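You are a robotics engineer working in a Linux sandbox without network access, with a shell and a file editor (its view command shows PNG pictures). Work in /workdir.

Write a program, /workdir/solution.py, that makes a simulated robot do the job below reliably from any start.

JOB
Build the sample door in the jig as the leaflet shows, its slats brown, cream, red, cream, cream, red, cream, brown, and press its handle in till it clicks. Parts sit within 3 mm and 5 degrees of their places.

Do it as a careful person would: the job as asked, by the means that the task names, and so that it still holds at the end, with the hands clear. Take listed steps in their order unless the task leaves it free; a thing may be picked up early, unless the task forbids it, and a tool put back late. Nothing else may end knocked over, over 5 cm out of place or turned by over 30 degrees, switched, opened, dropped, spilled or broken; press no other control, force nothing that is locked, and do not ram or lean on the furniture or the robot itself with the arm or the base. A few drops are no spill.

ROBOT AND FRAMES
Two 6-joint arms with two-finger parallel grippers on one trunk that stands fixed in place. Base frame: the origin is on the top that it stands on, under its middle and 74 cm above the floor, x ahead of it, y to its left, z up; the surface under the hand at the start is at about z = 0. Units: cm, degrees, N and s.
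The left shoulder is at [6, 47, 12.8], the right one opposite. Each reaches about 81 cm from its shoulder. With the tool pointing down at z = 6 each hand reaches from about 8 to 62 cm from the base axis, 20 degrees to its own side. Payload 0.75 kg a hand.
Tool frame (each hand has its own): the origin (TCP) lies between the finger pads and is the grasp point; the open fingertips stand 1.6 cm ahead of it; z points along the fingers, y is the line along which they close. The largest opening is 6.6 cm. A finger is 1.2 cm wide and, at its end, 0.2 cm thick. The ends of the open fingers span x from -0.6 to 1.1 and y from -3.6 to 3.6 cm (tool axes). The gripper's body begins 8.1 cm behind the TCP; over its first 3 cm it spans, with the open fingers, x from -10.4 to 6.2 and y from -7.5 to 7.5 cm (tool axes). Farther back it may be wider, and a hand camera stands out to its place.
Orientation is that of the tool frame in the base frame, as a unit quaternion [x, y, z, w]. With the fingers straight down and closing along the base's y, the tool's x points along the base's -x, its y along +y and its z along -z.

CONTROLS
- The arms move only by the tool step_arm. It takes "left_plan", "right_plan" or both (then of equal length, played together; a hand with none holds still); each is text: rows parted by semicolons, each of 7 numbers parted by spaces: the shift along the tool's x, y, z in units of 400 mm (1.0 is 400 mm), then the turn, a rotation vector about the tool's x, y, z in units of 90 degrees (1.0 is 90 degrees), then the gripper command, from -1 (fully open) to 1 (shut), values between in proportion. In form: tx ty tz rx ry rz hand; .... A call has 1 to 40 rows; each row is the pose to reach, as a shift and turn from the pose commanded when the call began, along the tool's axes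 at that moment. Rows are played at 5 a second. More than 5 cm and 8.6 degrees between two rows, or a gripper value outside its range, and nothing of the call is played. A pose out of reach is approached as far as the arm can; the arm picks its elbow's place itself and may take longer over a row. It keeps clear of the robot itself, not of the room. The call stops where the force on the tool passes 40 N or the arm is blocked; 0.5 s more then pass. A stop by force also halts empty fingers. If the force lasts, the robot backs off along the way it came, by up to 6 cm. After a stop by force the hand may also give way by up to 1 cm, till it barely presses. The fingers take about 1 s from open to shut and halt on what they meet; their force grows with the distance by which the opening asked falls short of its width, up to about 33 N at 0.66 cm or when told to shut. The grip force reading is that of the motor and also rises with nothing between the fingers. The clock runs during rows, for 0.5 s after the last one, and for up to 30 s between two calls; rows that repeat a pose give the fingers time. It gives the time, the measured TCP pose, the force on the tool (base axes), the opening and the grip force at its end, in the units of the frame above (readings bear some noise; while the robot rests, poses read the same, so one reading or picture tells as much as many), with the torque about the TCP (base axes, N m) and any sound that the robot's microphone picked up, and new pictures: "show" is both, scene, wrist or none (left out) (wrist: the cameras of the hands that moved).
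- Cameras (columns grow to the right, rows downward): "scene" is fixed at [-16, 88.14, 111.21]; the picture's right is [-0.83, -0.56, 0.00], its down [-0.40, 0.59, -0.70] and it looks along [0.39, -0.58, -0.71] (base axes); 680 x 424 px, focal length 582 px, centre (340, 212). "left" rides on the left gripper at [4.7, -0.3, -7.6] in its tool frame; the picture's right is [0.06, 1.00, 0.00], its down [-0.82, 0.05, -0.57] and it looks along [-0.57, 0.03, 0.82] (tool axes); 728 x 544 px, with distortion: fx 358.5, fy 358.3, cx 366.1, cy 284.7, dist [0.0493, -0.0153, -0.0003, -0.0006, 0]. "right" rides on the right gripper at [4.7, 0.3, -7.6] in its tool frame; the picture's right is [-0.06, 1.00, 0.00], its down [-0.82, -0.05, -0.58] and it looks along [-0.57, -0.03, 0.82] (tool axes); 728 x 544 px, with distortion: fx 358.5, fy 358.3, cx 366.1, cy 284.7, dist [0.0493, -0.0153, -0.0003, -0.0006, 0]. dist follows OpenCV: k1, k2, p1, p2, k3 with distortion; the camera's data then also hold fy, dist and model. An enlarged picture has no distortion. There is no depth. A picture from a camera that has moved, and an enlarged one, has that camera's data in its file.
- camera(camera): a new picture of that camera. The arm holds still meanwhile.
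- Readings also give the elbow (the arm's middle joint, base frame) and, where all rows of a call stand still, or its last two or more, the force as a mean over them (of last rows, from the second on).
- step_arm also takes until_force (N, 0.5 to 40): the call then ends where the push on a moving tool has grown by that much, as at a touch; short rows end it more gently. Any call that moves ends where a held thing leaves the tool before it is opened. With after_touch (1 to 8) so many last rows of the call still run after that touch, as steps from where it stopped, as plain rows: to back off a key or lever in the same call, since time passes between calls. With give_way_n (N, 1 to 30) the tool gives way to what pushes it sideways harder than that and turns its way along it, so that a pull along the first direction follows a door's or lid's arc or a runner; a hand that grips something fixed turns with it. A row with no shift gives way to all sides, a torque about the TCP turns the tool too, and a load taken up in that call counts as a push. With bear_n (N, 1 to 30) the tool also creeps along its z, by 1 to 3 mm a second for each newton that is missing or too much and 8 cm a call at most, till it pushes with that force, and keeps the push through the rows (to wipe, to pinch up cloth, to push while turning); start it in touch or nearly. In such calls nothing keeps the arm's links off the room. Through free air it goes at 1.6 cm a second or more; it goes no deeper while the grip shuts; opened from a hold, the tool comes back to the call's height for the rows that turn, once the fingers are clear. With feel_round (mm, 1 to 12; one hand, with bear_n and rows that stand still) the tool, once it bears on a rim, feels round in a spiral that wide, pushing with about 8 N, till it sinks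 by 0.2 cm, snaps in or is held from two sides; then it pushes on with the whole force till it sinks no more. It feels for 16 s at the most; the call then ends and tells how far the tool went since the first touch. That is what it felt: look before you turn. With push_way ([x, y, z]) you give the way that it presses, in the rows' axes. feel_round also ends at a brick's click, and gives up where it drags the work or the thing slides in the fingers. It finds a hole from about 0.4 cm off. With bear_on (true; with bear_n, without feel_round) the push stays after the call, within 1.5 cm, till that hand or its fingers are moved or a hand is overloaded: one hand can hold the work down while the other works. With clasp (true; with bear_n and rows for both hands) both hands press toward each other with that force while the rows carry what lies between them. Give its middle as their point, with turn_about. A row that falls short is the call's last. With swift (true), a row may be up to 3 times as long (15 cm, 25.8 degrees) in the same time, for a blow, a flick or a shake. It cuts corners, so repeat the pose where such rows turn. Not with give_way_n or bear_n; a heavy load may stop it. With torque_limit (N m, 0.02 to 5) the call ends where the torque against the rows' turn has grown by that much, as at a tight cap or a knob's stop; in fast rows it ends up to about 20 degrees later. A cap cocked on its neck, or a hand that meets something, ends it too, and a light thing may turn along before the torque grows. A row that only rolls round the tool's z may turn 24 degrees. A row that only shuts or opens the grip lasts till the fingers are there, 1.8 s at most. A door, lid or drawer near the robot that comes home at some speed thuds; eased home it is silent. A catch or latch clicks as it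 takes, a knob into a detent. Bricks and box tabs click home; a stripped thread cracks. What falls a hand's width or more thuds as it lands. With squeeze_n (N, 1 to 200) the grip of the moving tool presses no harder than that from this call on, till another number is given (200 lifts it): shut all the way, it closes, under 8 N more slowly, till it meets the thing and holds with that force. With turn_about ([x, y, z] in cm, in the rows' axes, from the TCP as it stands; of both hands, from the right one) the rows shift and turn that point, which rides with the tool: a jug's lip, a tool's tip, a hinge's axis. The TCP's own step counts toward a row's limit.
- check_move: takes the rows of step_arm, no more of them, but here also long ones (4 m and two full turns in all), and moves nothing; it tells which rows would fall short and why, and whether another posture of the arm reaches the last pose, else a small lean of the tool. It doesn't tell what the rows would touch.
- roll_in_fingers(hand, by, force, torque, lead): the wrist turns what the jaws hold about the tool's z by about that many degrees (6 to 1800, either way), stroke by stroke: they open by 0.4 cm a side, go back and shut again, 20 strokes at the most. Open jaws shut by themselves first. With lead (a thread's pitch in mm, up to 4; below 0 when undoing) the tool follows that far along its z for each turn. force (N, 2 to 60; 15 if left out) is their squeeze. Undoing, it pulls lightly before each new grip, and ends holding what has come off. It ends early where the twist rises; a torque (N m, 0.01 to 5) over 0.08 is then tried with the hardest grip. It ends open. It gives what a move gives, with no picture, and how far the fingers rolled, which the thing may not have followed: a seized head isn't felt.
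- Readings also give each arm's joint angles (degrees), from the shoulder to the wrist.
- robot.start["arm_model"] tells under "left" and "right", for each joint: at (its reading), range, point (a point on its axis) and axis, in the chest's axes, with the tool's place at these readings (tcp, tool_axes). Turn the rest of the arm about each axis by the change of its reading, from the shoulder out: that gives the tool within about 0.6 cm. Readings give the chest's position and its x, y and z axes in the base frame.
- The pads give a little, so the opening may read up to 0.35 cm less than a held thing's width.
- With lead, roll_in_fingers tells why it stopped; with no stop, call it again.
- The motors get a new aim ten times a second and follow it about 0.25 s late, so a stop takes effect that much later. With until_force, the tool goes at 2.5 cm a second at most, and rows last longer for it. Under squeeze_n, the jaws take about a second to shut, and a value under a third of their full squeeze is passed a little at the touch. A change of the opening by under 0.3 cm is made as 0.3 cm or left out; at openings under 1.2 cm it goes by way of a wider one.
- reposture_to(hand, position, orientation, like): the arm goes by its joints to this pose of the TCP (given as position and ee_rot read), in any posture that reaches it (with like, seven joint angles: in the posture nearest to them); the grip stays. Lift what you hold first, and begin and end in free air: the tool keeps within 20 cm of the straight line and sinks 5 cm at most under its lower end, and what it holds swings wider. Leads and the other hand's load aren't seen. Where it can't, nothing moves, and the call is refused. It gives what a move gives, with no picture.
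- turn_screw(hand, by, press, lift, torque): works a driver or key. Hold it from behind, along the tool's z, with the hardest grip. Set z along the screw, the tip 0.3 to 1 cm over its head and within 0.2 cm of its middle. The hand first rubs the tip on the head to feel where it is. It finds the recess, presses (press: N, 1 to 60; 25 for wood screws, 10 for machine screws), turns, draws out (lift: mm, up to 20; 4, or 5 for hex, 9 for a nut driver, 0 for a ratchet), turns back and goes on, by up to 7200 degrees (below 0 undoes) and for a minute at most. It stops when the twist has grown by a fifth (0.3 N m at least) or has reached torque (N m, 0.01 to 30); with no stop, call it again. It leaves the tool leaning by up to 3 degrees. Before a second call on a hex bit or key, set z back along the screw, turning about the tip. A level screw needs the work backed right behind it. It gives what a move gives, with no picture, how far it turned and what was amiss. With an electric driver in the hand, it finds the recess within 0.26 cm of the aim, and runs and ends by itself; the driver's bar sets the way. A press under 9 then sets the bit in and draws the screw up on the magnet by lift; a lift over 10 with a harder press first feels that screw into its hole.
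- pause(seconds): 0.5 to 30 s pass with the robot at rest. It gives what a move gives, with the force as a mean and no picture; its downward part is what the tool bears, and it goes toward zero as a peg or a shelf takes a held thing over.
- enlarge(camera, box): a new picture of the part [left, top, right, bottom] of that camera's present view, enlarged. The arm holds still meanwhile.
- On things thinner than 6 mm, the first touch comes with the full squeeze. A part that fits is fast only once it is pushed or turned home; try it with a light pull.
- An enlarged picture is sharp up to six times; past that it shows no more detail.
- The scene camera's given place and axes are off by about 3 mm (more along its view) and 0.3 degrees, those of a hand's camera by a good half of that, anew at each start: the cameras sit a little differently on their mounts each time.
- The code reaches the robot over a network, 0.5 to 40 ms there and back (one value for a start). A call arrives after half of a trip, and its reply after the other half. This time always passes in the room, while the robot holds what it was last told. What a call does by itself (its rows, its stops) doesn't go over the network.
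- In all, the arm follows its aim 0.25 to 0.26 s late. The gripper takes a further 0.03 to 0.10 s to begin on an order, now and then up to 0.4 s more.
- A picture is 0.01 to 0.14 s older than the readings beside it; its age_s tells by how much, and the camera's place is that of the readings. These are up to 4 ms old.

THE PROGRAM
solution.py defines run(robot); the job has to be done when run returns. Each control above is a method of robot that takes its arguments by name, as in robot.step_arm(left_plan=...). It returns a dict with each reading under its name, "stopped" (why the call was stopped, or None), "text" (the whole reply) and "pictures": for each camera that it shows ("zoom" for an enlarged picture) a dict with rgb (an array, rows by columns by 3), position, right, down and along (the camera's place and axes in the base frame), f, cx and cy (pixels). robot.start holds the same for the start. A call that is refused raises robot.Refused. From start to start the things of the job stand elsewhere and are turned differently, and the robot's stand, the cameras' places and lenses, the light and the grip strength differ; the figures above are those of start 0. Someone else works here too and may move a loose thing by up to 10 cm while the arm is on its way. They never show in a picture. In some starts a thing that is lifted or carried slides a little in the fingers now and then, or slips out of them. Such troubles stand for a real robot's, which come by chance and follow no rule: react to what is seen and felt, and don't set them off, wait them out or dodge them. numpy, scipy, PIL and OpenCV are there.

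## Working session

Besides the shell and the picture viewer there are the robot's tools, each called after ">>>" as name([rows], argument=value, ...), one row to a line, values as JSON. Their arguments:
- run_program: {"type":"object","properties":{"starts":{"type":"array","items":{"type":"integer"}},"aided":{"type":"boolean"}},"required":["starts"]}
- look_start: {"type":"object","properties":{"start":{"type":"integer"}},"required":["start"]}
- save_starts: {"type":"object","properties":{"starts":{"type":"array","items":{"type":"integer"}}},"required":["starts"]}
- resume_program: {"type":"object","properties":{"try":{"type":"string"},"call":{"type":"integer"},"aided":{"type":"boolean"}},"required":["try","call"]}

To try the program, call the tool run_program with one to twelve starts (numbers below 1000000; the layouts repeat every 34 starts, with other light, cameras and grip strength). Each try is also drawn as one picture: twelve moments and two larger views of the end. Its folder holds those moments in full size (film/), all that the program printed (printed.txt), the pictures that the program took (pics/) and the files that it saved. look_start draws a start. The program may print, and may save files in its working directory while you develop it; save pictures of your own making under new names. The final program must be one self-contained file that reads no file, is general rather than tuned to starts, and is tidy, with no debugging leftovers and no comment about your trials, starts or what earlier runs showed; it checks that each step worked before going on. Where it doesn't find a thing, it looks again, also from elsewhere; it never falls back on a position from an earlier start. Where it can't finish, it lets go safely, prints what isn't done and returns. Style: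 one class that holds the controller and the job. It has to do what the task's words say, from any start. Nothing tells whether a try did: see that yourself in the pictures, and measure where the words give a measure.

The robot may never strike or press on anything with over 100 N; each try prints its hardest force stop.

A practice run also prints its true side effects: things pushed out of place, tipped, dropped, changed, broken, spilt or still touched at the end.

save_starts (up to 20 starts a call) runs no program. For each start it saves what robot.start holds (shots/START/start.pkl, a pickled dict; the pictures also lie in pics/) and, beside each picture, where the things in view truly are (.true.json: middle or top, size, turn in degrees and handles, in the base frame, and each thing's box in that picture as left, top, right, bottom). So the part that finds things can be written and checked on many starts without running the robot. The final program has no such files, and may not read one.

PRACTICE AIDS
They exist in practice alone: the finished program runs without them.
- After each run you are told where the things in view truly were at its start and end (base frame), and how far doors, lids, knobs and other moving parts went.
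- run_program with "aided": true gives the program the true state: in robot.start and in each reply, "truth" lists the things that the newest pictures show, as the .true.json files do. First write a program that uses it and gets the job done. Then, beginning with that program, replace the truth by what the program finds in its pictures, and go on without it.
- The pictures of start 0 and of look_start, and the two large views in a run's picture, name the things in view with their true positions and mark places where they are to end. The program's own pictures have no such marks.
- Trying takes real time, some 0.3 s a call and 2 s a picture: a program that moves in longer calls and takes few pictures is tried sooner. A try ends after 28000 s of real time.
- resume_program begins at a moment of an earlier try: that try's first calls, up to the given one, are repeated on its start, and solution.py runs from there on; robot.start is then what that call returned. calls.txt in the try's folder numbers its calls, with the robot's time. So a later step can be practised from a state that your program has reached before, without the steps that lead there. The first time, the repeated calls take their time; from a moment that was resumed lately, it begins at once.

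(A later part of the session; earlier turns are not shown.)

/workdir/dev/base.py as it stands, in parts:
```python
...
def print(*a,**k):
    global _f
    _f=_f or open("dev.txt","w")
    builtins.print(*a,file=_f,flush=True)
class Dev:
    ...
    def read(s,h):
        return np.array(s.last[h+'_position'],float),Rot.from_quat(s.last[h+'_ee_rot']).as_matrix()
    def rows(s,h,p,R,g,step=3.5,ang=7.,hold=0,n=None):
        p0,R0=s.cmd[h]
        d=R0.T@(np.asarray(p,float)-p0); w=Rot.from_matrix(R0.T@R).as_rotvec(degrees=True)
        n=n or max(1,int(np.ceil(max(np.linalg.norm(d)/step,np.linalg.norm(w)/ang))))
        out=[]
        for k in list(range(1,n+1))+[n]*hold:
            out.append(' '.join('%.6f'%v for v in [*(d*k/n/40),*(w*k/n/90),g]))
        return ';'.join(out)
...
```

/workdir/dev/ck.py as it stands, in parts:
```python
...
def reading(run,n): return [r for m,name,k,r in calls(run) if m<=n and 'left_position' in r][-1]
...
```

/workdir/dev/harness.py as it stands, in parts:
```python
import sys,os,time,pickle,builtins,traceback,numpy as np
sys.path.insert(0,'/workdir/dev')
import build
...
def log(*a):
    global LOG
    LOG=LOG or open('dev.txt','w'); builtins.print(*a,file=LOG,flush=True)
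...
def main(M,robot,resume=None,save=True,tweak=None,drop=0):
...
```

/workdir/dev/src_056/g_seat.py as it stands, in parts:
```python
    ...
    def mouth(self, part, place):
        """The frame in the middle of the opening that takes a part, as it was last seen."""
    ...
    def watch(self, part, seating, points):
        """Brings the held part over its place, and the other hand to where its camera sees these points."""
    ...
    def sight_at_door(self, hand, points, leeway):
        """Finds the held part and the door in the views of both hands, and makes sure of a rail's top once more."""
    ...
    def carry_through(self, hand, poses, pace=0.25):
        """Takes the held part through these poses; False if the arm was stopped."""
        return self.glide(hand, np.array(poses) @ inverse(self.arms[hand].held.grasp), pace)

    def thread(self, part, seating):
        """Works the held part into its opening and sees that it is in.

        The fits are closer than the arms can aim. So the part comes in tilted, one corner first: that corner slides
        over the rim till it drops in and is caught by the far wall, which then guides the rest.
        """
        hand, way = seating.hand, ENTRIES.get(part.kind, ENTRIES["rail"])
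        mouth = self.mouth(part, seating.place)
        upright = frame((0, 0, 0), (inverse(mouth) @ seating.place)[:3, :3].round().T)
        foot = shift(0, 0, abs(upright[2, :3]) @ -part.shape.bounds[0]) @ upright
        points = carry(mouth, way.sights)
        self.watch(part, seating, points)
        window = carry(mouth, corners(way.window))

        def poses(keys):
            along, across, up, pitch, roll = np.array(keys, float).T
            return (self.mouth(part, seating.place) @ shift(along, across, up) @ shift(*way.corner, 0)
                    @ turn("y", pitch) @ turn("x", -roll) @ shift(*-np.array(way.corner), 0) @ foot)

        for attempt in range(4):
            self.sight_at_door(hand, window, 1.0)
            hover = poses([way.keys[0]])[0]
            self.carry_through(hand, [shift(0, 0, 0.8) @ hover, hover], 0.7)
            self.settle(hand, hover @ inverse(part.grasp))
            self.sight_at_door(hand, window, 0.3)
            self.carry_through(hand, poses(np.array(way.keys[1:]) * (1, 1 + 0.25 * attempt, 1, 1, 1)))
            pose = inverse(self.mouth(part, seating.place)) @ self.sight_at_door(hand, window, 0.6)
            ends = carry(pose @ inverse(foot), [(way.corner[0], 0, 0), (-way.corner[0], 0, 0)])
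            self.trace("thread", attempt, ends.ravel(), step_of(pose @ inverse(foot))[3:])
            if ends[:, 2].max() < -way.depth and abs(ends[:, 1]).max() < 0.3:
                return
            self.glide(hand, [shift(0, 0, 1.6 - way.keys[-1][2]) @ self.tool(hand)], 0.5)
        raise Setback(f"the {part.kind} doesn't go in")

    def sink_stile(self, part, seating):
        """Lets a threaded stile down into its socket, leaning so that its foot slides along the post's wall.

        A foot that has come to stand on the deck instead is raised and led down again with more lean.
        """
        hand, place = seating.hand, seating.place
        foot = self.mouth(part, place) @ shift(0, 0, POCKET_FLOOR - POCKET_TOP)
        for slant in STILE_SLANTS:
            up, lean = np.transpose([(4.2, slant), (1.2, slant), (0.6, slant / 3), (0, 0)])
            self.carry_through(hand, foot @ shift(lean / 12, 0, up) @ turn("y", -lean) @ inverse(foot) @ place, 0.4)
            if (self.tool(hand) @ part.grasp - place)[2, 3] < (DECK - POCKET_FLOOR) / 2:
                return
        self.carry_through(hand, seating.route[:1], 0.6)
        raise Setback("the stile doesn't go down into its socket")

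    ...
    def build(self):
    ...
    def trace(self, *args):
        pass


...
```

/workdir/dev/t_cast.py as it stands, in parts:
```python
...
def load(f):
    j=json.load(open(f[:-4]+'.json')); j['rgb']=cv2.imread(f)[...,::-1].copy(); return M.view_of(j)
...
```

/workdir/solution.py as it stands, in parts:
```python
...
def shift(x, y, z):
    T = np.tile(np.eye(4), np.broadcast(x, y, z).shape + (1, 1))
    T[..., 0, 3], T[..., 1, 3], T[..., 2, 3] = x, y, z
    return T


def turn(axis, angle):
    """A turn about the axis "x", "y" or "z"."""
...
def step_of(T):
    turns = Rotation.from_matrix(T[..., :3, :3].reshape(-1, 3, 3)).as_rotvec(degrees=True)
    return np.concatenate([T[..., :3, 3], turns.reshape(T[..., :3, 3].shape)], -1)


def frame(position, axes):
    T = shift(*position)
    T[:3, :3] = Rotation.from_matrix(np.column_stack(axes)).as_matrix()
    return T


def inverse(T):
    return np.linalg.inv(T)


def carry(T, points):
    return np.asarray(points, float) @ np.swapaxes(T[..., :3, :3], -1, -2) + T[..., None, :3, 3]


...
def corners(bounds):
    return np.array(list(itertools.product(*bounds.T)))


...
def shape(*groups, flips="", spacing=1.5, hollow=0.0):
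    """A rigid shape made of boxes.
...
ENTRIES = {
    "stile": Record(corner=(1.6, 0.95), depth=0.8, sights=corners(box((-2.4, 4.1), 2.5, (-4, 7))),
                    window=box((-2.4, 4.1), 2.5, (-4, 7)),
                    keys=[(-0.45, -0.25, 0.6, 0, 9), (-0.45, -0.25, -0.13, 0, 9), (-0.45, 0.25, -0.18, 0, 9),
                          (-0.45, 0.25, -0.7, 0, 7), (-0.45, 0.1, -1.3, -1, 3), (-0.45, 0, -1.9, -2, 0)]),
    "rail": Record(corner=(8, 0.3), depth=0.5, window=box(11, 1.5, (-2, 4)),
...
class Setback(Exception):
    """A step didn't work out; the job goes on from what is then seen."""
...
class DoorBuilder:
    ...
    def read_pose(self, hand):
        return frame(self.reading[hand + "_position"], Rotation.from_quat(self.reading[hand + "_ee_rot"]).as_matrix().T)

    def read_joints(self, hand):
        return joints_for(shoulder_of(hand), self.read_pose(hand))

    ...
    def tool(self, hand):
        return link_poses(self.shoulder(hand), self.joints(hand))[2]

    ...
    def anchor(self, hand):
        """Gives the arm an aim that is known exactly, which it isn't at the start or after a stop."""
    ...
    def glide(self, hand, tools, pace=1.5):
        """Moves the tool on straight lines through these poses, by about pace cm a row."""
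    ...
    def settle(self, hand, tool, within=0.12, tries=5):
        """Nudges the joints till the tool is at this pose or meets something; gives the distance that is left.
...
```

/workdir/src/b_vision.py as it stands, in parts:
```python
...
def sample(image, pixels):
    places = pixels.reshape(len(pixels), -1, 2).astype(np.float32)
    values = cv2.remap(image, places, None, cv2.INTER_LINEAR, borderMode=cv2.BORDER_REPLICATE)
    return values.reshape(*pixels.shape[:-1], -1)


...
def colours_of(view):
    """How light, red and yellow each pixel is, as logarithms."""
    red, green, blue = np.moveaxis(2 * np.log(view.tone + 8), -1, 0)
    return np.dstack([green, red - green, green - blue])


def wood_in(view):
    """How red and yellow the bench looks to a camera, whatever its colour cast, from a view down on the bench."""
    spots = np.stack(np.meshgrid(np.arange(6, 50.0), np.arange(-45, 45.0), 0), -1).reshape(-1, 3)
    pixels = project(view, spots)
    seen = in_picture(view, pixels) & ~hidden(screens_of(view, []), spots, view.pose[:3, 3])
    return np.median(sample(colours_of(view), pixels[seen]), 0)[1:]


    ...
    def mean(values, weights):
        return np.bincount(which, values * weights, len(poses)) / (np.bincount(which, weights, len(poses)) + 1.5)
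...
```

```bash
cd /workdir && python - <<'EOF'
import glob,re,numpy as np
np.set_printoptions(suppress=True,precision=2,linewidth=200)
tot={}; 
for f in sorted(glob.glob('runs/0[3-6]*/dev.txt')):
    if int(f[5:8])<34: continue
    step=None
    for l in open(f):
        m=re.match(r'STEP (\d+) (\w+)',l)
        if m: step,hand=int(m[1]),m[2]
        if 'trace thread' in l:
            a=np.array([float(x) for x in re.findall(r'-?\d+\.?\d*',l)]); k='stile' if step<2 else 'handle' if step==13 else 'rail' if step in(2,7,12) else 'slat'
            depth={'stile':.8,'handle':.25}.get(k,.5); E=a[1:7].reshape(2,3); ok=E[:,2].max()<-depth and abs(E[:,1]).max()<.3
            tot.setdefault((k,int(a[0])),[]).append(ok)
            if not ok or a[0]>0: print(f[5:17],step,hand,k,int(a[0]),'ok ' if ok else 'BAD','along %.2f'%E[:,0].mean(),'across',E[:,1],'up',E[:,2])
for k in sorted(tot): print(k,sum(tot[k]),len(tot[k]))
EOF
grep -n "SHAPES = " -A22 src/a_geometry.py; grep -n "def bar" -A14 src/a_geometry.py
```

```text
035_start85/ 2 left rail 0 BAD along -0.04 across [0.3  0.37] up [ 0.12 -0.01]
035_start85/ 2 left rail 1 ok  along 0.02 across [0.08 0.01] up [-1.43 -1.63]
035_start85/ 6 right slat 0 BAD along 0.04 across [-0.21 -0.33] up [ 0.1  -0.82]
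035_start85/ 6 right slat 1 ok  along 0.00 across [-0.04 -0.25] up [-1.66 -1.37]
035_start85/ 7 left rail 0 BAD along -0.11 across [0.35 0.41] up [0.07 0.04]
035_start85/ 7 left rail 1 ok  along -0.11 across [0.07 0.13] up [-1.64 -1.91]
035_start85/ 8 right slat 0 BAD along -0.03 across [-0.32 -0.23] up [ 0.07 -0.73]
035_start85/ 8 right slat 1 ok  along 0.07 across [-0.14 -0.14] up [-1.3  -1.21]
035_start87/ 8 right slat 0 BAD along 0.26 across [-0.09 -0.22] up [-0.38  0.05]
035_start87/ 8 right slat 1 BAD along 0.60 across [0.11 0.05] up [ 0.09 -0.88]
035_start87/ 8 right slat 2 ok  along 0.24 across [0.19 0.1 ] up [-1.3  -1.25]
035_start88/ 13 right handle 0 BAD along 0.14 across [-0.27 -0.28] up [-0.09 -0.24]
035_start88/ 13 right handle 1 ok  along -0.23 across [0.01 0.  ] up [-0.81 -0.76]
035_start89/ 13 right handle 0 BAD along 0.12 across [-0.36 -0.38] up [0.1  0.08]
035_start89/ 13 right handle 1 ok  along 0.03 across [-0.04 -0.08] up [-0.73 -0.74]
035_start90/ 7 left rail 0 BAD along -0.23 across [0.1  0.23] up [-0.87 -0.18]
035_start90/ 7 left rail 1 BAD along -0.41 across [0.35 0.4 ] up [-0.78 -0.19]
035_start90/ 7 left rail 2 BAD along -0.56 across [0.5  0.66] up [-0.73  0.04]
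035_start90/ 7 left rail 3 ok  along -0.24 across [0.14 0.16] up [-1.79 -1.83]
037_start86/ 10 right slat 0 BAD along 0.25 across [-0.11  0.  ] up [-0.08 -0.72]
037_start86/ 10 right slat 1 ok  along 0.21 across [0.07 0.06] up [-1.36 -1.31]
039_start100 7 left rail 0 BAD along 0.11 across [-0.03  0.13] up [-0.8  -0.15]
039_start100 7 left rail 1 ok  along -0.23 across [-0.07  0.  ] up [-1.58 -1.56]
039_start101 13 right handle 0 BAD along -0.11 across [-0.21 -0.18] up [-0.01 -0.03]
039_start101 13 right handle 1 ok  along 0.13 across [-0.14 -0.19] up [-0.69 -0.73]
039_start102 2 left rail 0 BAD along -0.36 across [0.13 0.26] up [-0.55  0.04]
039_start102 2 left rail 1 ok  along -0.26 across [0.06 0.16] up [-1.63 -1.76]
039_start102 4 right slat 0 BAD along -0.11 across [-0.34 -0.3 ] up [-0.01 -1.02]
039_start102 4 right slat 1 BAD along -0.10 across [-0.23 -0.22] up [-0.01 -0.92]
039_start102 4 right slat 2 ok  along -0.01 across [-0.05 -0.19] up [-1.47 -1.26]
039_start102 7 left rail 0 BAD along -0.17 across [0.12 0.37] up [-0.68 -0.11]
039_start102 7 left rail 1 BAD along -0.23 across [0.23 0.36] up [-0.55 -0.02]
039_start102 7 left rail 2 ok  along 0.02 across [-0.08  0.27] up [-1.34 -1.56]
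039_start102 13 right handle 0 BAD along 0.00 across [-0.04 -0.12] up [-0.03 -0.04]
039_start102 13 right handle 1 ok  along -0.14 across [-0.09 -0.09] up [-0.88 -0.86]
039_start91/ 2 left rail 0 BAD along -0.13 across [-0.09  0.17] up [-0.86  0.15]
039_start91/ 2 left rail 1 ok  along 0.08 across [0.02 0.02] up [-1.29 -1.49]
039_start92/ 0 right stile 0 BAD along -0.39 across [0.36 0.35] up [ 0.05 -0.11]
039_start92/ 0 right stile 1 ok  along -0.71 across [0.01 0.03] up [-2.48 -2.56]
039_start92/ 13 right handle 0 BAD along 0.03 across [-0.13 -0.2 ] up [ 0.04 -0.01]
039_start92/ 13 right handle 1 BAD along 0.17 across [-0.08 -0.11] up [ 0.02 -0.04]
039_start92/ 13 right handle 2 ok  along 0.02 across [-0.01 -0.05] up [-0.7  -0.73]
039_start93/ 7 left rail 0 BAD along -0.28 across [-0.14  0.19] up [-0.66  0.05]
039_start93/ 7 left rail 1 BAD along -0.33 across [-0.1   0.33] up [-0.52  0.11]
039_start93/ 7 left rail 2 BAD along -0.33 across [-0.17  0.32] up [-0.63  0.04]
039_start93/ 7 left rail 3 BAD along -0.35 across [-0.13  0.38] up [-0.47  0.07]
039_start93/ 13 right handle 0 BAD along -0.03 across [-0.26 -0.28] up [-0.01 -0.04]
039_start93/ 13 right handle 1 BAD along 0.05 across [-0.27 -0.33] up [ 0.01 -0.03]
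039_start93/ 13 right handle 2 BAD along 0.05 across [-0.25 -0.26] up [ 0.01 -0.03]
039_start93/ 13 right handle 3 ok  along -0.14 across [-0.21 -0.19] up [-0.83 -0.82]
039_start94/ 3 right slat 0 BAD along 0.12 across [-0.41 -0.29] up [ 0.21 -0.57]
039_start94/ 3 right slat 1 ok  along 0.10 across [-0.1  -0.17] up [-1.64 -1.4 ]
039_start94/ 8 right slat 0 BAD along 0.24 across [-0.09 -0.09] up [-0.47 -1.05]
039_start94/ 8 right slat 1 ok  along 0.12 across [-0.06 -0.03] up [-1.57 -1.51]
039_start96/ 7 right rail 0 BAD along 0.22 across [0.01 0.04] up [ 0.03 -0.51]
039_start96/ 7 right rail 1 ok  along 0.19 across [-0.01  0.02] up [-1.76 -1.68]
039_start96/ 11 right slat 0 BAD along 0.35 across [0.48 0.34] up [0.11 0.1 ]
039_start96/ 11 right slat 1 ok  along 0.18 across [0.06 0.09] up [-1.97 -1.72]
039_start97/ 7 left rail 0 BAD along -0.30 across [0.06 0.26] up [-0.67  0.06]
039_start97/ 7 left rail 1 ok  along -0.24 across [-0.03  0.01] up [-1.44 -1.52]
039_start98/ 11 right slat 0 BAD along 0.18 across [0.45 0.35] up [0.08 0.1 ]
039_start98/ 11 right slat 1 ok  along 0.27 across [ 0.03 -0.07] up [-1.95 -1.74]
039_start98/ 13 right handle 0 BAD along 0.00 across [0.06 0.05] up [-0.22 -0.22]
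039_start98/ 13 right handle 1 BAD along 0.34 across [0.1  0.05] up [0.07 0.01]
039_start98/ 13 right handle 2 BAD along 0.09 across [0.13 0.09] up [-0.11 -0.07]
039_start98/ 13 right handle 3 ok  along 0.09 across [-0.1  -0.11] up [-0.68 -0.65]
039_start99/ 1 right stile 0 BAD along -0.43 across [0.53 0.53] up [-0.07 -0.22]
039_start99/ 1 right stile 1 BAD along -0.49 across [0.14 0.11] up [1.02 0.93]
039_start99/ 1 right stile 2 ok  along -0.38 across [0.28 0.24] up [-1.66 -1.76]
039_start99/ 9 right slat 0 BAD along 0.05 across [0.45 0.24] up [-0.04 -0.06]
039_start99/ 9 right slat 1 ok  along 0.11 across [-0.   -0.06] up [-2.21 -1.87]
043_start103 12 left rail 0 BAD along 0.15 across [-0.31 -0.02] up [-0.6  -0.54]
043_start103 12 left rail 1 BAD along 0.17 across [-0.1  -0.03] up [-0.52 -0.19]
043_start103 12 left rail 2 ok  along 0.18 across [-0.06  0.07] up [-2.11 -2.34]
043_start104 0 right stile 0 BAD along -0.33 across [0.29 0.27] up [-0.07 -0.19]
043_start104 0 right stile 1 ok  along -0.67 across [-0.01 -0.  ] up [-2.71 -2.77]
043_start104 13 left handle 0 BAD along 0.28 across [-0.07 -0.07] up [-0.    0.02]
043_start104 13 left handle 1 BAD along 0.26 across [-0.09 -0.03] up [-0.05 -0.04]
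043_start104 13 left handle 2 BAD along 0.15 across [-0.03 -0.06] up [0.01 0.08]
043_start104 13 left handle 3 BAD along 0.21 across [-0.09 -0.  ] up [-0.07 -0.04]
043_start104 13 left handle 0 BAD along 0.25 across [-0.01 -0.04] up [0.01 0.02]
043_start104 13 left handle 1 BAD along 0.30 across [-0.04 -0.1 ] up [-0.01 -0.06]
043_start104 13 left handle 2 BAD along 0.24 across [-0.04 -0.01] up [-0.06 -0.05]
043_start104 13 left handle 3 BAD along 0.29 across [-0.02 -0.02] up [-0.04 -0.03]
043_start104 13 left handle 0 BAD along 0.37 across [-0.1  -0.09] up [-0.04 -0.04]
043_start104 13 left handle 1 BAD along 0.18 across [-0.15 -0.13] up [-0.06 -0.04]
043_start104 13 left handle 2 BAD along 0.35 across [-0.08 -0.08] up [-0.01  0.01]
043_start104 13 left handle 3 BAD along 0.33 across [-0.11 -0.07] up [-0.01  0.01]
043_start104 13 left handle 0 BAD along 0.37 across [-0.15 -0.1 ] up [-0.05 -0.01]
043_start104 13 left handle 1 BAD along 0.35 across [-0.17 -0.08] up [-0.03 -0.01]
043_start104 13 left handle 2 BAD along 0.40 across [0.08 0.06] up [-0.04 -0.03]
043_start104 13 left handle 3 BAD along 0.27 across [-0.01  0.06] up [-0.    0.02]
043_start104 13 left handle 0 BAD along 0.33 across [-0.06  0.03] up [-0.01  0.02]
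043_start104 13 left handle 1 BAD along 0.11 across [-0.23 -0.16] up [-0.07 -0.08]
043_start104 13 left handle 2 BAD along 0.07 across [-0.14 -0.08] up [-0.06 -0.04]
043_start104 13 left handle 3 BAD along 0.39 across [-0.22 -0.15] up [-0.07 -0.02]
043_start104 13 left handle 0 BAD along 0.32 across [-0.11 -0.12] up [-0.    0.02]
043_start104 13 left handle 1 BAD along 0.18 across [-0.08 -0.11] up [-0.   -0.01]
043_start104 13 left handle 2 BAD along 0.25 across [-0.08 -0.09] up [-0.01 -0.01]
043_start104 13 left handle 3 BAD along 0.33 across [-0.04 -0.02] up [-0.02  0.01]
043_start104 13 left handle 0 BAD along 0.32 across [-0.01  0.02] up [-0.05 -0.06]
043_start104 13 left handle 1 BAD along 0.12 across [-0.19 -0.14] up [-0.02  0.05]
043_start104 13 left handle 2 BAD along 0.50 across [-0.    0.02] up [-0.06 -0.06]
043_start104 13 left handle 3 BAD along 0.39 across [-0.15 -0.07] up [-0.04 -0.04]
043_start104 13 left handle 0 BAD along 0.28 across [-0.05  0.01] up [-0.05 -0.03]
043_start104 13 left handle 1 BAD along 0.37 across [-0.13 -0.14] up [-0.09 -0.09]
043_start104 13 left handle 2 BAD along 0.11 across [-0.05 -0.  ] up [-0.03 -0.03]
043_start104 13 left handle 3 BAD along 0.11 across [-0.03  0.01] up [-0.07 -0.05]
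043_start104 13 left handle 0 BAD along 0.30 across [-0.08 -0.13] up [-0.02 -0.03]
043_start104 13 left handle 1 BAD along 0.40 across [0.02 0.03] up [-0.01 -0.02]
043_start104 13 left handle 2 BAD along 0.29 across [-0.16 -0.14] up [-0.05 -0.07]
043_start104 13 left handle 3 BAD along 0.42 across [-0.16 -0.19] up [-0.04 -0.04]
043_start104 13 left handle 0 BAD along 0.33 across [-0.24 -0.18] up [-0.09 -0.11]
043_start104 13 left handle 1 BAD along 0.50 across [-0.08 -0.12] up [-0.05 -0.06]
043_start104 13 left handle 2 BAD along 0.35 across [-0.08  0.01] up [0.02 0.04]
043_start104 13 left handle 3 BAD along 0.52 across [-0.01  0.  ] up [-0.06 -0.04]
043_start104 13 left handle 0 BAD along 0.52 across [-0.1  -0.05] up [0.01 0.05]
043_start104 13 left handle 1 BAD along 0.45 across [-0.14 -0.12] up [-0.02 -0.01]
043_start104 13 left handle 2 BAD along 0.09 across [-0.1   0.01] up [0.01 0.01]
043_start104 13 left handle 3 BAD along 0.31 across [-0.11 -0.11] up [-0.01 -0.02]
043_start104 13 left handle 0 BAD along 0.08 across [-0.11 -0.02] up [-0.01 -0.  ]
043_start104 13 left handle 1 BAD along 0.07 across [0.11 0.11] up [0.05 0.07]
043_start104 13 left handle 2 BAD along 0.29 across [-0.04 -0.08] up [0.   0.03]
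043_start104 13 left handle 3 BAD along 0.21 across [0.03 0.08] up [-0.04 -0.02]
043_start104 13 left handle 0 BAD along 0.12 across [-0.13 -0.05] up [-0.02 -0.03]
043_start104 13 left handle 1 BAD along 0.13 across [-0.07 -0.1 ] up [ 0.   -0.03]
043_start104 13 left handle 2 BAD along 0.35 across [-0.04 -0.05] up [0.02 0.02]
043_start104 13 left handle 3 BAD along 0.29 across [-0.05 -0.08] up [-0.02  0.02]
043_start104 13 left handle 0 BAD along 0.41 across [-0.16 -0.12] up [-0.06 -0.06]
043_start104 13 left handle 1 BAD along 0.30 across [-0.17 -0.11] up [-0.05 -0.05]
043_start104 13 left handle 2 BAD along 0.27 across [-0.14 -0.07] up [-0.06 -0.07]
043_start104 13 left handle 3 BAD along 0.22 across [-0.06  0.08] up [-0.02 -0.02]
043_start104 13 left handle 0 BAD along 0.14 across [-0.06 -0.  ] up [-0.07 -0.06]
043_start104 13 left handle 1 BAD along 0.23 across [-0.05  0.03] up [0.02 0.05]
043_start104 13 left handle 2 BAD along 0.31 across [-0.06 -0.07] up [-0.05 -0.03]
043_start104 13 left handle 3 BAD along 0.13 across [0.03 0.08] up [0.01 0.03]
043_start105 5 left slat 0 BAD along -0.16 across [-0.3  -0.14] up [-1.67 -2.05]
043_start105 13 right handle 0 BAD along 0.21 across [-0.03 -0.06] up [0.06 0.02]
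043_start105 13 right handle 1 ok  along 0.06 across [-0.04 -0.05] up [-0.73 -0.75]
043_start107 2 left rail 0 BAD along -0.23 across [-0.13 -0.3 ] up [-1.54 -1.36]
043_start107 7 right rail 0 BAD along 0.21 across [0.36 0.33] up [-0.    0.04]
043_start107 7 right rail 1 ok  along 0.21 across [-0.06  0.03] up [-1.79 -1.69]
043_start107 8 right slat 0 BAD along 0.36 across [-0.19 -0.13] up [-0.11 -0.81]
043_start107 8 right slat 1 BAD along 0.39 across [-0.1   0.02] up [-0.   -0.66]
043_start107 8 right slat 2 ok  along 0.20 across [0.   0.01] up [-1.12 -1.07]
043_start107 10 right slat 0 BAD along 0.34 across [-0.09 -0.04] up [ 0.03 -0.67]
043_start107 10 right slat 1 ok  along 0.28 across [-0.05 -0.06] up [-1.16 -1.14]
043_start108 13 right handle 0 BAD along -0.06 across [-0.4  -0.35] up [-0.03 -0.03]
043_start108 13 right handle 1 ok  along -0.21 across [-0.08 -0.08] up [-0.63 -0.64]
043_start109 7 left rail 0 BAD along -0.39 across [0.56 0.61] up [-0.96 -0.17]
043_start109 7 left rail 1 BAD along -0.32 across [0.21 0.33] up [-0.76 -0.19]
043_start109 7 left rail 2 BAD along -0.23 across [0.08 0.38] up [-0.59  0.03]
043_start109 7 left rail 3 BAD along -0.41 across [0.55 0.85] up [-0.79 -0.18]
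043_start109 7 left rail 0 BAD along -0.47 across [0.65 0.56] up [-0.63  0.01]
043_start109 7 left rail 1 ok  along -0.22 across [0.09 0.14] up [-1.67 -1.91]
043_start109 8 left slat 0 BAD along -0.53 across [0.61 0.57] up [-0.54 -0.04]
043_start109 8 left slat 1 BAD along -0.59 across [0.49 0.69] up [-0.51  0.05]
043_start109 8 left slat 2 ok  along -0.42 across [-0.    0.11] up [-1.2  -1.21]
043_start109 12 left rail 0 BAD along -0.28 across [0.14 0.07] up [-0.77 -0.08]
043_start109 12 left rail 1 ok  along -0.04 across [0.11 0.15] up [-0.86 -0.75]
043_start109 13 right handle 0 BAD along -0.07 across [-0.25 -0.34] up [-0.   -0.03]
043_start109 13 right handle 1 ok  along -0.10 across [-0.05 -0.09] up [-0.79 -0.76]
043_start110 0 right stile 0 BAD along -0.06 across [0.45 0.38] up [0.37 0.2 ]
043_start110 0 right stile 1 ok  along -0.32 across [0.06 0.06] up [-1.41 -1.55]
043_start110 3 right slat 0 BAD along 0.43 across [0.06 0.12] up [ 0.06 -0.86]
043_start110 3 right slat 1 ok  along 0.23 across [0.14 0.1 ] up [-1.86 -1.61]
043_start111 1 right stile 0 BAD along -0.51 across [0.49 0.52] up [ 0.04 -0.1 ]
043_start111 1 right stile 1 ok  along -0.40 across [0.01 0.01] up [-2.32 -2.45]
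043_start112 12 left rail 0 BAD along 0.21 across [-0.34  0.14] up [ 0.04 -0.73]
043_start112 12 left rail 1 ok  along -0.11 across [-0.09 -0.03] up [-1.76 -1.96]
043_start114 2 left rail 0 BAD along -0.01 across [-0.3   0.14] up [-1.77 -2.2 ]
043_start114 2 left rail 1 ok  along 0.08 across [-0.05  0.04] up [-1.4  -1.39]
044_start111 13 right handle 0 BAD along 0.01 across [-0.24 -0.32] up [-0.02 -0.05]
044_start111 13 right handle 1 ok  along -0.04 across [0.04 0.05] up [-0.77 -0.76]
054_start125 1 right stile 0 BAD along -0.46 across [0.41 0.43] up [-0.15 -0.31]
054_start125 1 right stile 1 BAD along -0.48 across [0.49 0.5 ] up [-0.13 -0.26]
054_start125 1 right stile 2 ok  along -0.46 across [-0.02  0.03] up [-2.01 -2.13]
063_start154 7 left rail 0 BAD along -0.35 across [0.05 0.11] up [-0.61  0.06]
063_start154 7 left rail 1 ok  along -0.15 across [0.03 0.03] up [-1.25 -1.25]
063_start160 0 right stile 0 BAD along -0.40 across [0.38 0.4 ] up [-0.01 -0.15]
063_start160 0 right stile 1 ok  along -0.61 across [-0.    0.04] up [-2.92 -2.99]
('handle', 0) 22 48
('handle', 1) 8 26
('handle', 2) 1 18
('handle', 3) 2 17
('rail', 0) 82 101
('rail', 1) 13 18
('rail', 2) 2 5
('rail', 3) 1 3
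('slat', 0) 248 263
('slat', 1) 10 14
('slat', 2) 4 4
('stile', 0) 88 95
('stile', 1) 5 7
('stile', 2) 2 2
217:SHAPES = {
218-    "slat": shape(box(7.44, 0.65, 0.8), box(8.25, 0.3, 0.8), flips="xyz"),
219-    "rail": shape(box(7.46, 0.95, 1.5), box(8.25, 0.3, 1.5), flips="xyz"),
220-    "slotted rail": shape(box(7.46, 0.95, (-1.5, 0.3)), mirrored(box(7.46, (0.18, 0.95), 1.5), "y"),
221-                          mirrored([box((3.03, 7.46), 0.95, 1.5), box((3.03, 8.25), 0.3, 1.5)], "x"),
222-                          flips="z", hollow=3),
223-    "stile": shape(box(12, 0.95, (-1.6, 0.72)), mirrored(box(12, (0.35, 0.95), 1.6), "y"), flips="z", hollow=12),
224-    "handle": shape(box(4.2, 0.57, (0.9, 2.02)), box(4.0, 0.69, (-1.14, -0.87)), box(3.0, 0.15, (-2.05, -1.0)),
225-                    mirrored(box((2.4, 3.2), 0.1, 1.0), "x"), flips="z", spacing=1.0),
226-    "stand": shape(mirrored(box(5, (0.25, 1.8), (0, 1.15)), "y"), mirrored(box((3.1, 5), 1.8, (0, 1.15)), "x"),
227-                   flips="z"),
228-    "jig": shape(box(15, 4.95, (0, 0.82)), box(7.47, 3, (0, 3)), mirrored(box(13.5, (1.005, 3), (0, 3)), "y"),
229-                 mirrored([box((10.76, 13.5), 3, (0, 3)), box((10.76, 13), 2.15, (0, 6.85)),
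230-                           *mirrored(box((9.15, 13), (1.005, 2.15), (0, 6.85)), "y")], "x"), spacing=2.0),
231-    "leaflet": shape(box(21, (0, 0.2), (0, 29.7)), spacing=3.0),
232-}
233-# How each thing may lie on the bench; the parts come in the first way and may fall into the others.
234-RESTS = {
235-    "slat": [shift(0, 0, 0.8), shift(0, 0, 0.65) @ turn("x", 90)],
236-    "rail": [shift(0, 0, 1.5), shift(0, 0, 0.95) @ turn("x", 90)],
237-    "slotted rail": [shift(0, 0, 1.5), shift(0, 0, 0.95) @ turn("x", 90), shift(0, 0, 1.5) @ turn("x", 180)],
238-    "stile": [shift(0, 0, 0.95) @ turn("x", 90), shift(0, 0, 1.6), shift(0, 0, 1.6) @ turn("x", 180)],
239-    "handle": [shift(0, 0, 0.67) @ turn("x", 92), shift(0, 0, 2.02) @ turn("x", 180)],
```

```bash
cd /workdir && python - <<'EOF'
p='src/b_vision.py'; s=open(p).read()
s=s.replace('''    """How red and yellow the bench looks to a camera, whatever its colour cast, from a view down on the bench."""''',
'''    """How red and yellow the bench looks to a camera in a view down on it; the jig and the leaflet are less so."""''')
s=s.replace("np.median(sample(colours_of(view), pixels[seen]), 0)[1:]","np.percentile(sample(colours_of(view), pixels[seen])[:, 0, 1:], 70, axis=0)") if False else s
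s=s.replace("    return np.median(sample(colours_of(view), pixels[seen]), 0)[1:]","    return np.percentile(sample(colours_of(view), pixels[seen]), 70, axis=0)[1:]")
open(p,'w').write(s)
p='src/g_seat.py'; s=open(p).read()
old=s[s.index("        for attempt in range(4):\n            self.sight_at_door(hand, window, 1.0)"):s.index('        raise Setback(f"the {part.kind} doesn\'t go in")')]
new='''        keys = np.array(way.keys, float)
        for attempt in range(4):
            self.sight_at_door(hand, window, 1.0)
            hover = poses(keys[:1])[0]
            self.carry_through(hand, [shift(0, 0, 0.8) @ hover, hover], 0.7)
            self.settle(hand, hover @ inverse(part.grasp))
            self.sight_at_door(hand, window, 0.3)
            self.carry_through(hand, poses(keys[1:]))
            pose = inverse(self.mouth(part, seating.place)) @ self.sight_at_door(hand, window, 0.6)
            ends = carry(pose @ inverse(foot), [(way.corner[0], 0, 0), (-way.corner[0], 0, 0)])
            self.trace("thread", attempt, ends.ravel(), step_of(pose @ inverse(foot))[3:])
            if ends[:, 2].max() < -way.depth and abs(ends[:, 1]).max() < 0.3:
                return
            lag = keys[-1, 0] - ends[:, 0].mean()
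            if ends[0, 2] < -0.3 and lag > 0.15:
                keys[3:-1, 0] += min(lag, 0.4)
            else:
                keys[1:, 1] *= 1.2
            self.glide(hand, [shift(0, 0, 1.6 - keys[-1, 2]) @ self.tool(hand)], 0.5)
'''
s=s.replace(old,new)
s=s.replace('''        over the rim till it drops in and is caught by the far wall, which then guides the rest.
        """''','''        over the rim till it drops in and is caught by the far wall, which then guides the rest. If it is seen not to
        be in, the next attempt pushes on by what the part has lagged behind, or else sweeps wider.
        """''')
s=s.replace("along, across, up, pitch, roll = np.array(keys, float).T","along, across, up, pitch, roll = keys.T")
s=s.replace('''        def poses(keys):
            along, across, up, pitch, roll = keys.T''','''        def poses(rows):
            along, across, up, pitch, roll = rows.T''')
open(p,'w').write(s)
EOF
sed -n 77,118p src/g_seat.py
cat > dev/sol_thread.py <<'EOF'
import sys,glob; sys.path.insert(0,'/workdir/dev')
from harness import *
M=build.load()
old=''.join(open(f).read() for f in sorted(glob.glob('/workdir/dev/src_056/*.py')))
a=old.index('    def thread(self'); b=old.index('    def sink_stile'); import textwrap
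exec(textwrap.dedent(old[a:b]).replace('def thread','def old_thread'),M.__dict__)
def run(robot):
    new=M.DoorBuilder.thread
    def tweak(d):
        for h,a in d.arms.items(): a.aim,a.goal,a.adrift=d.read_pose(h),d.read_joints(h),True; d.anchor(h)
    def seat(s,part,seating):
        for k in range(10):
            log('ROUND',k,'new' if k%2 else 'old')
            try:
                (new if k%2 else M.old_thread)(s,part,seating)
                s.glide(seating.hand,[M.shift(0,0,3)@s.tool(seating.hand)],0.5)
            except M.Setback as e: log('FAILED',e)
        raise RuntimeError('done')
    M.DoorBuilder.seat=seat
    main(M,robot,resume=('063_start154',405),save=False,tweak=tweak)
EOF
cp dev/sol_thread.py solution.py
```

```text
    def thread(self, part, seating):
        """Works the held part into its opening and sees that it is in.

        The fits are closer than the arms can aim. So the part comes in tilted, one corner first: that corner slides
        over the rim till it drops in and is caught by the far wall, which then guides the rest. If it is seen not to
        be in, the next attempt pushes on by what the part has lagged behind, or else sweeps wider.
        """
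        hand, way = seating.hand, ENTRIES.get(part.kind, ENTRIES["rail"])
        mouth = self.mouth(part, seating.place)
        upright = frame((0, 0, 0), (inverse(mouth) @ seating.place)[:3, :3].round().T)
        foot = shift(0, 0, abs(upright[2, :3]) @ -part.shape.bounds[0]) @ upright
        points = carry(mouth, way.sights)
        self.watch(part, seating, points)
        window = carry(mouth, corners(way.window))

        def poses(rows):
            along, across, up, pitch, roll = rows.T
            return (self.mouth(part, seating.place) @ shift(along, across, up) @ shift(*way.corner, 0)
                    @ turn("y", pitch) @ turn("x", -roll) @ shift(*-np.array(way.corner), 0) @ foot)

        keys = np.array(way.keys, float)
        for attempt in range(4):
            self.sight_at_door(hand, window, 1.0)
            hover = poses(keys[:1])[0]
            self.carry_through(hand, [shift(0, 0, 0.8) @ hover, hover], 0.7)
            self.settle(hand, hover @ inverse(part.grasp))
            self.sight_at_door(hand, window, 0.3)
            self.carry_through(hand, poses(keys[1:]))
            pose = inverse(self.mouth(part, seating.place)) @ self.sight_at_door(hand, window, 0.6)
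            ends = carry(pose @ inverse(foot), [(way.corner[0], 0, 0), (-way.corner[0], 0, 0)])
            self.trace("thread", attempt, ends.ravel(), step_of(pose @ inverse(foot))[3:])
            if ends[:, 2].max() < -way.depth and abs(ends[:, 1]).max() < 0.3:
                return
            lag = keys[-1, 0] - ends[:, 0].mean()
            if ends[0, 2] < -0.3 and lag > 0.15:
                keys[3:-1, 0] += min(lag, 0.4)
            else:
                keys[1:, 1] *= 1.2
            self.glide(hand, [shift(0, 0, 1.6 - keys[-1, 2]) @ self.tool(hand)], 0.5)
        raise Setback(f"the {part.kind} doesn't go in")

    def sink_stile(self, part, seating):
```

>>> resume_program(try="061_start154", call=405)

```text
start 154: the program ran to its end; ended at 956 s after 295 calls; force stops 0; side effects: sd rail0 is still touched; picture: runs/064_start154/film.png
truly, at the start (base frame, cm): grooved oak stile middle [42.3, -40.1, 1.0], turned -78.0 degrees; grooved oak stile middle [50.6, -51.1, 1.0], turned -72.0 degrees; plain oak rail middle [14.2, -18.2, 1.5], turned -180.0 degrees; walnut slat middle [45.0, 23.7, 0.8], turned -81.0 degrees; maple slat middle [27.6, 7.0, 0.8], turned -87.0 degrees; cherry slat middle [49.7, 17.8, 0.8], turned -92.0 degrees; maple slat middle [33.0, 18.6, 0.8], turned 80.0 degrees; plain oak rail middle [11.5, -31.1, 1.5], turned -53.0 degrees; maple slat middle [54.5, 29.6, 0.8], turned -95.0 degrees; cherry slat middle [22.1, 33.2, 0.8], turned -137.0 degrees; maple slat middle [15.7, 9.3, 0.8], turned 120.0 degrees; walnut slat middle [58.3, -1.5, 0.8], turned 174.0 degrees; slotted oak rail middle [57.9, -14.5, 1.5], turned 104.0 degrees; brass carrying handle middle [28.5, -12.5, 0.7], turned -54.0 degrees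; leaflet middle [67.3, 23.4, 13.3], turned -90.0 degrees
truly, at the end (base frame, cm): grooved oak stile middle [41.1, -19.2, 12.8], turned -90.0 degrees; grooved oak stile middle [41.0, -0.8, 12.8], turned 90.0 degrees; plain oak rail middle [40.0, -11.1, 28.4], turned 84.0 degrees; walnut slat middle [41.0, -9.9, 6.8], turned 90.0 degrees; maple slat middle [41.0, -9.9, 8.4], turned 90.0 degrees; cherry slat middle [41.0, -9.9, 10.0], turned 90.0 degrees; maple slat middle [33.0, 18.6, 0.8], turned 80.0 degrees; plain oak rail middle [41.0, -10.0, 4.5], turned 90.0 degrees; maple slat middle [41.0, -9.9, 11.6], turned -90.0 degrees; cherry slat middle [22.1, 33.2, 0.8], turned -137.0 degrees; maple slat middle [15.7, 9.3, 0.8], turned 120.0 degrees; walnut slat middle [16.8, -8.3, 0.8], turned -140.0 degrees; slotted oak rail middle [57.9, -14.5, 1.5], turned 104.0 degrees; brass carrying handle middle [28.5, -12.5, 0.7], turned -54.0 degrees
```

```bash
cd /workdir && cp dev/solution_056.py solution.py; R=$(ls -d runs/*_start154 | tail -1); echo $R; grep -E "ROUND|FAILED|trace thread|PRINT|Error|STOP" $R/dev.txt
```

```text
runs/064_start154
ROUND 0 old
  trace thread 0 [ 7.82 -0.05 -1.97 -8.18 -0.02 -2.1 ] [ 0.2  -0.47 -0.14]
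ROUND 1 new
  trace thread 0 [ 7.79  0.21 -0.62 -8.2   0.29  0.05] [ 0.15  2.41 -0.27]
  trace thread 1 [ 7.86  0.01 -1.76 -8.14 -0.1  -1.86] [-1.48 -0.33  0.37]
ROUND 2 old
  trace thread 0 [ 7.82  0.03 -1.79 -8.18  0.05 -1.95] [-0.2  -0.58 -0.09]
ROUND 3 new
  trace thread 0 [ 7.84  0.12 -1.67 -8.16  0.05 -1.74] [-0.29 -0.24  0.25]
ROUND 4 old
  trace thread 0 [ 7.67 -0.03 -0.49 -8.31  0.04  0.12] [ 0.3   2.19 -0.27]
  trace thread 1 [ 7.54  0.47 -0.58 -8.45  0.82 -0.07] [-0.54  1.83 -1.24]
  trace thread 2 [ 7.7  -0.03 -1.95 -8.3   0.06 -2.13] [ 0.24 -0.62 -0.32]
ROUND 5 new
  trace thread 0 [ 7.61  0.14 -0.66 -8.37  0.26  0.04] [ 0.52  2.52 -0.43]
  trace thread 1 [ 7.39  0.44 -0.85 -8.58  0.99 -0.1 ] [-0.82  2.67 -1.95]
  trace thread 2 [ 7.73  0.13 -0.61 -8.26  0.19  0.01] [-0.69  2.23 -0.18]
  trace thread 3 [ 7.3  -0.2  -1.08 -8.59  1.7  -1.41] [-0.1  -1.19 -6.82]
FAILED the rail doesn't go in
ROUND 6 old
  trace thread 0 [ 7.85  0.02 -0.56 -8.14  0.07  0.05] [ 0.6   2.16 -0.19]
  trace thread 1 [ 7.49  0.37 -0.77 -8.49  0.5   0.  ] [-0.45  2.77 -0.49]
  trace thread 2 [ 7.86 -0.05 -1.34 -8.14  0.06 -1.32] [-0.29  0.05 -0.39]
ROUND 7 new
  trace thread 0 [ 7.57  0.15 -0.63 -8.41  0.38  0.02] [-0.11  2.36 -0.8 ]
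  trace thread 1 [ 7.57  0.35 -0.61 -8.41  0.8  -0.09] [-0.44  1.88 -1.61]
  trace thread 2 [ 7.99 -0.07 -0.18 -8.01  0.18  0.04] [-1.05  0.81 -0.89]
  trace thread 3 [ 8.03 -0.07 -0.52 -7.94  0.67  0.03] [-1.12  2.02 -2.64]
FAILED the rail doesn't go in
ROUND 8 old
  trace thread 0 [ 7.88  0.04 -0.69 -8.11  0.06 -0.13] [-1.08  1.98 -0.05]
  trace thread 1 [ 7.79  0.05 -1.55 -8.21  0.1  -1.72] [-0.22 -0.61 -0.17]
ROUND 9 new
  trace thread 0 [ 7.56  0.44 -0.4  -8.44  0.6  -0.  ] [-0.76  1.43 -0.57]
  trace thread 1 [ 7.51  0.45 -0.61 -8.49  0.71 -0.12] [-0.98  1.76 -0.91]
  trace thread 2 [ 7.72  0.11 -0.53 -8.27  0.26  0.04] [-1.04  2.05 -0.5 ]
  trace thread 3 [ 7.16  0.23 -0.91 -8.76  1.81 -1.08] [ 0.39 -0.63 -5.64]
FAILED the rail doesn't go in
    raise RuntimeError('done')
RuntimeError: done
```

```bash
cd /workdir && cp dev/src_056/g_seat.py src/g_seat.py && diff -rq src dev/src_056; cat > dev/sol_keys.py <<'EOF'
import sys,glob; sys.path.insert(0,'/workdir/dev')
from harness import *
M=build.load(); globals().update({k:v for k,v in M.__dict__.items() if k[0]!='_'})
def run(robot):
    def tweak(d):
        for h,a in d.arms.items(): a.aim,a.goal,a.adrift=d.read_pose(h),d.read_joints(h),True; d.anchor(h)
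    def seat(self,part,seating):
        hand, way = seating.hand, ENTRIES["rail"]
        mouth = self.mouth(part, seating.place)
        upright = frame((0, 0, 0), (inverse(mouth) @ seating.place)[:3, :3].round().T)
        foot = shift(0, 0, abs(upright[2, :3]) @ -part.shape.bounds[0]) @ upright
        self.watch(part, seating, carry(mouth, way.sights)); window = carry(mouth, corners(way.window))
        def poses(keys):
            along, across, up, pitch, roll = np.array(keys, float).T
            return (self.mouth(part, seating.place) @ shift(along, across, up) @ shift(*way.corner, 0)
                    @ turn("y", pitch) @ turn("x", -roll) @ shift(*-np.array(way.corner), 0) @ foot)
        E=lambda T,m: carry(inverse(m)@T@inverse(foot),[(8,0,0),(-8,0,0)]).ravel()
        for attempt in range(6):
            log('ROUND',attempt)
            self.sight_at_door(hand, window, 1.0)
            hover = poses([way.keys[0]])[0]
            self.carry_through(hand, [shift(0, 0, 0.8) @ hover, hover], 0.7)
            self.settle(hand, hover @ inverse(part.grasp))
            seen=self.sight_at_door(hand, window, 0.3); m=self.mouth(part,seating.place); G=part.grasp.copy(); H=part.in_hand.copy()
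            log('K hover want',E(hover,m),'seen',E(seen,m),'F',self.reading[hand+'_force'],'trim',self.arms[hand].trim,'way',self.arms[hand].way)
            for k,P in enumerate(poses(way.keys[1:])):
                self.glide(hand,[P@inverse(G)],0.25)
                seen=self.sight_at_door(hand, window, 0.6); m2=self.mouth(part,seating.place)
                tops=[carry(inverse(m2)@s.pose,[(12*np.sign(s.pose[2,0]),0,1.6)])[0][0] for s in self.built[:2]]
                log('K',k+1,'want',E(P,m),'arm',E(self.tool(hand)@G,m),'seen',E(seen,m2),'faces',np.array(tops),'F',self.reading[hand+'_force'])
            self.glide(hand, [shift(0, 0, 2.8) @ self.tool(hand)], 0.5)
        raise RuntimeError('done')
    M.DoorBuilder.seat=seat
    main(M,robot,resume=('063_start154',405),save=False,tweak=tweak)
EOF
cp dev/sol_keys.py solution.py
```

```text
Files src/b_vision.py and dev/src_056/b_vision.py differ
Files src/c_control.py and dev/src_056/c_control.py differ
```

>>> resume_program(try="061_start154", call=405)

```text
start 154: the program ran to its end; ended at 734 s after 181 calls; force stops 0; side effects: sd rail0 is still touched; picture: runs/065_start154/film.png
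truly, at the start (base frame, cm): grooved oak stile middle [42.3, -40.1, 1.0], turned -78.0 degrees; grooved oak stile middle [50.6, -51.1, 1.0], turned -72.0 degrees; plain oak rail middle [14.2, -18.2, 1.5], turned -180.0 degrees; walnut slat middle [45.0, 23.7, 0.8], turned -81.0 degrees; maple slat middle [27.6, 7.0, 0.8], turned -87.0 degrees; cherry slat middle [49.7, 17.8, 0.8], turned -92.0 degrees; maple slat middle [33.0, 18.6, 0.8], turned 80.0 degrees; plain oak rail middle [11.5, -31.1, 1.5], turned -53.0 degrees; maple slat middle [54.5, 29.6, 0.8], turned -95.0 degrees; cherry slat middle [22.1, 33.2, 0.8], turned -137.0 degrees; maple slat middle [15.7, 9.3, 0.8], turned 120.0 degrees; walnut slat middle [58.3, -1.5, 0.8], turned 174.0 degrees; slotted oak rail middle [57.9, -14.5, 1.5], turned 104.0 degrees; brass carrying handle middle [28.5, -12.5, 0.7], turned -54.0 degrees; leaflet middle [67.3, 23.4, 13.3], turned -90.0 degrees
truly, at the end (base frame, cm): grooved oak stile middle [41.0, -19.2, 12.8], turned -90.0 degrees; grooved oak stile middle [41.0, -0.9, 12.8], turned 90.0 degrees; plain oak rail middle [40.9, -10.3, 26.1], turned 90.0 degrees; walnut slat middle [41.0, -10.0, 6.8], turned 90.0 degrees; maple slat middle [41.0, -10.0, 8.4], turned 90.0 degrees; cherry slat middle [41.0, -10.0, 10.0], turned 90.0 degrees; maple slat middle [33.0, 18.6, 0.8], turned 80.0 degrees; plain oak rail middle [41.0, -10.0, 4.5], turned 90.0 degrees; maple slat middle [41.0, -9.9, 11.6], turned -90.0 degrees; cherry slat middle [22.1, 33.2, 0.8], turned -137.0 degrees; maple slat middle [15.7, 9.3, 0.8], turned 120.0 degrees; walnut slat middle [16.8, -8.3, 0.8], turned -140.0 degrees; slotted oak rail middle [57.9, -14.5, 1.5], turned 104.0 degrees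; brass carrying handle middle [28.5, -12.5, 0.7], turned -54.0 degrees
```

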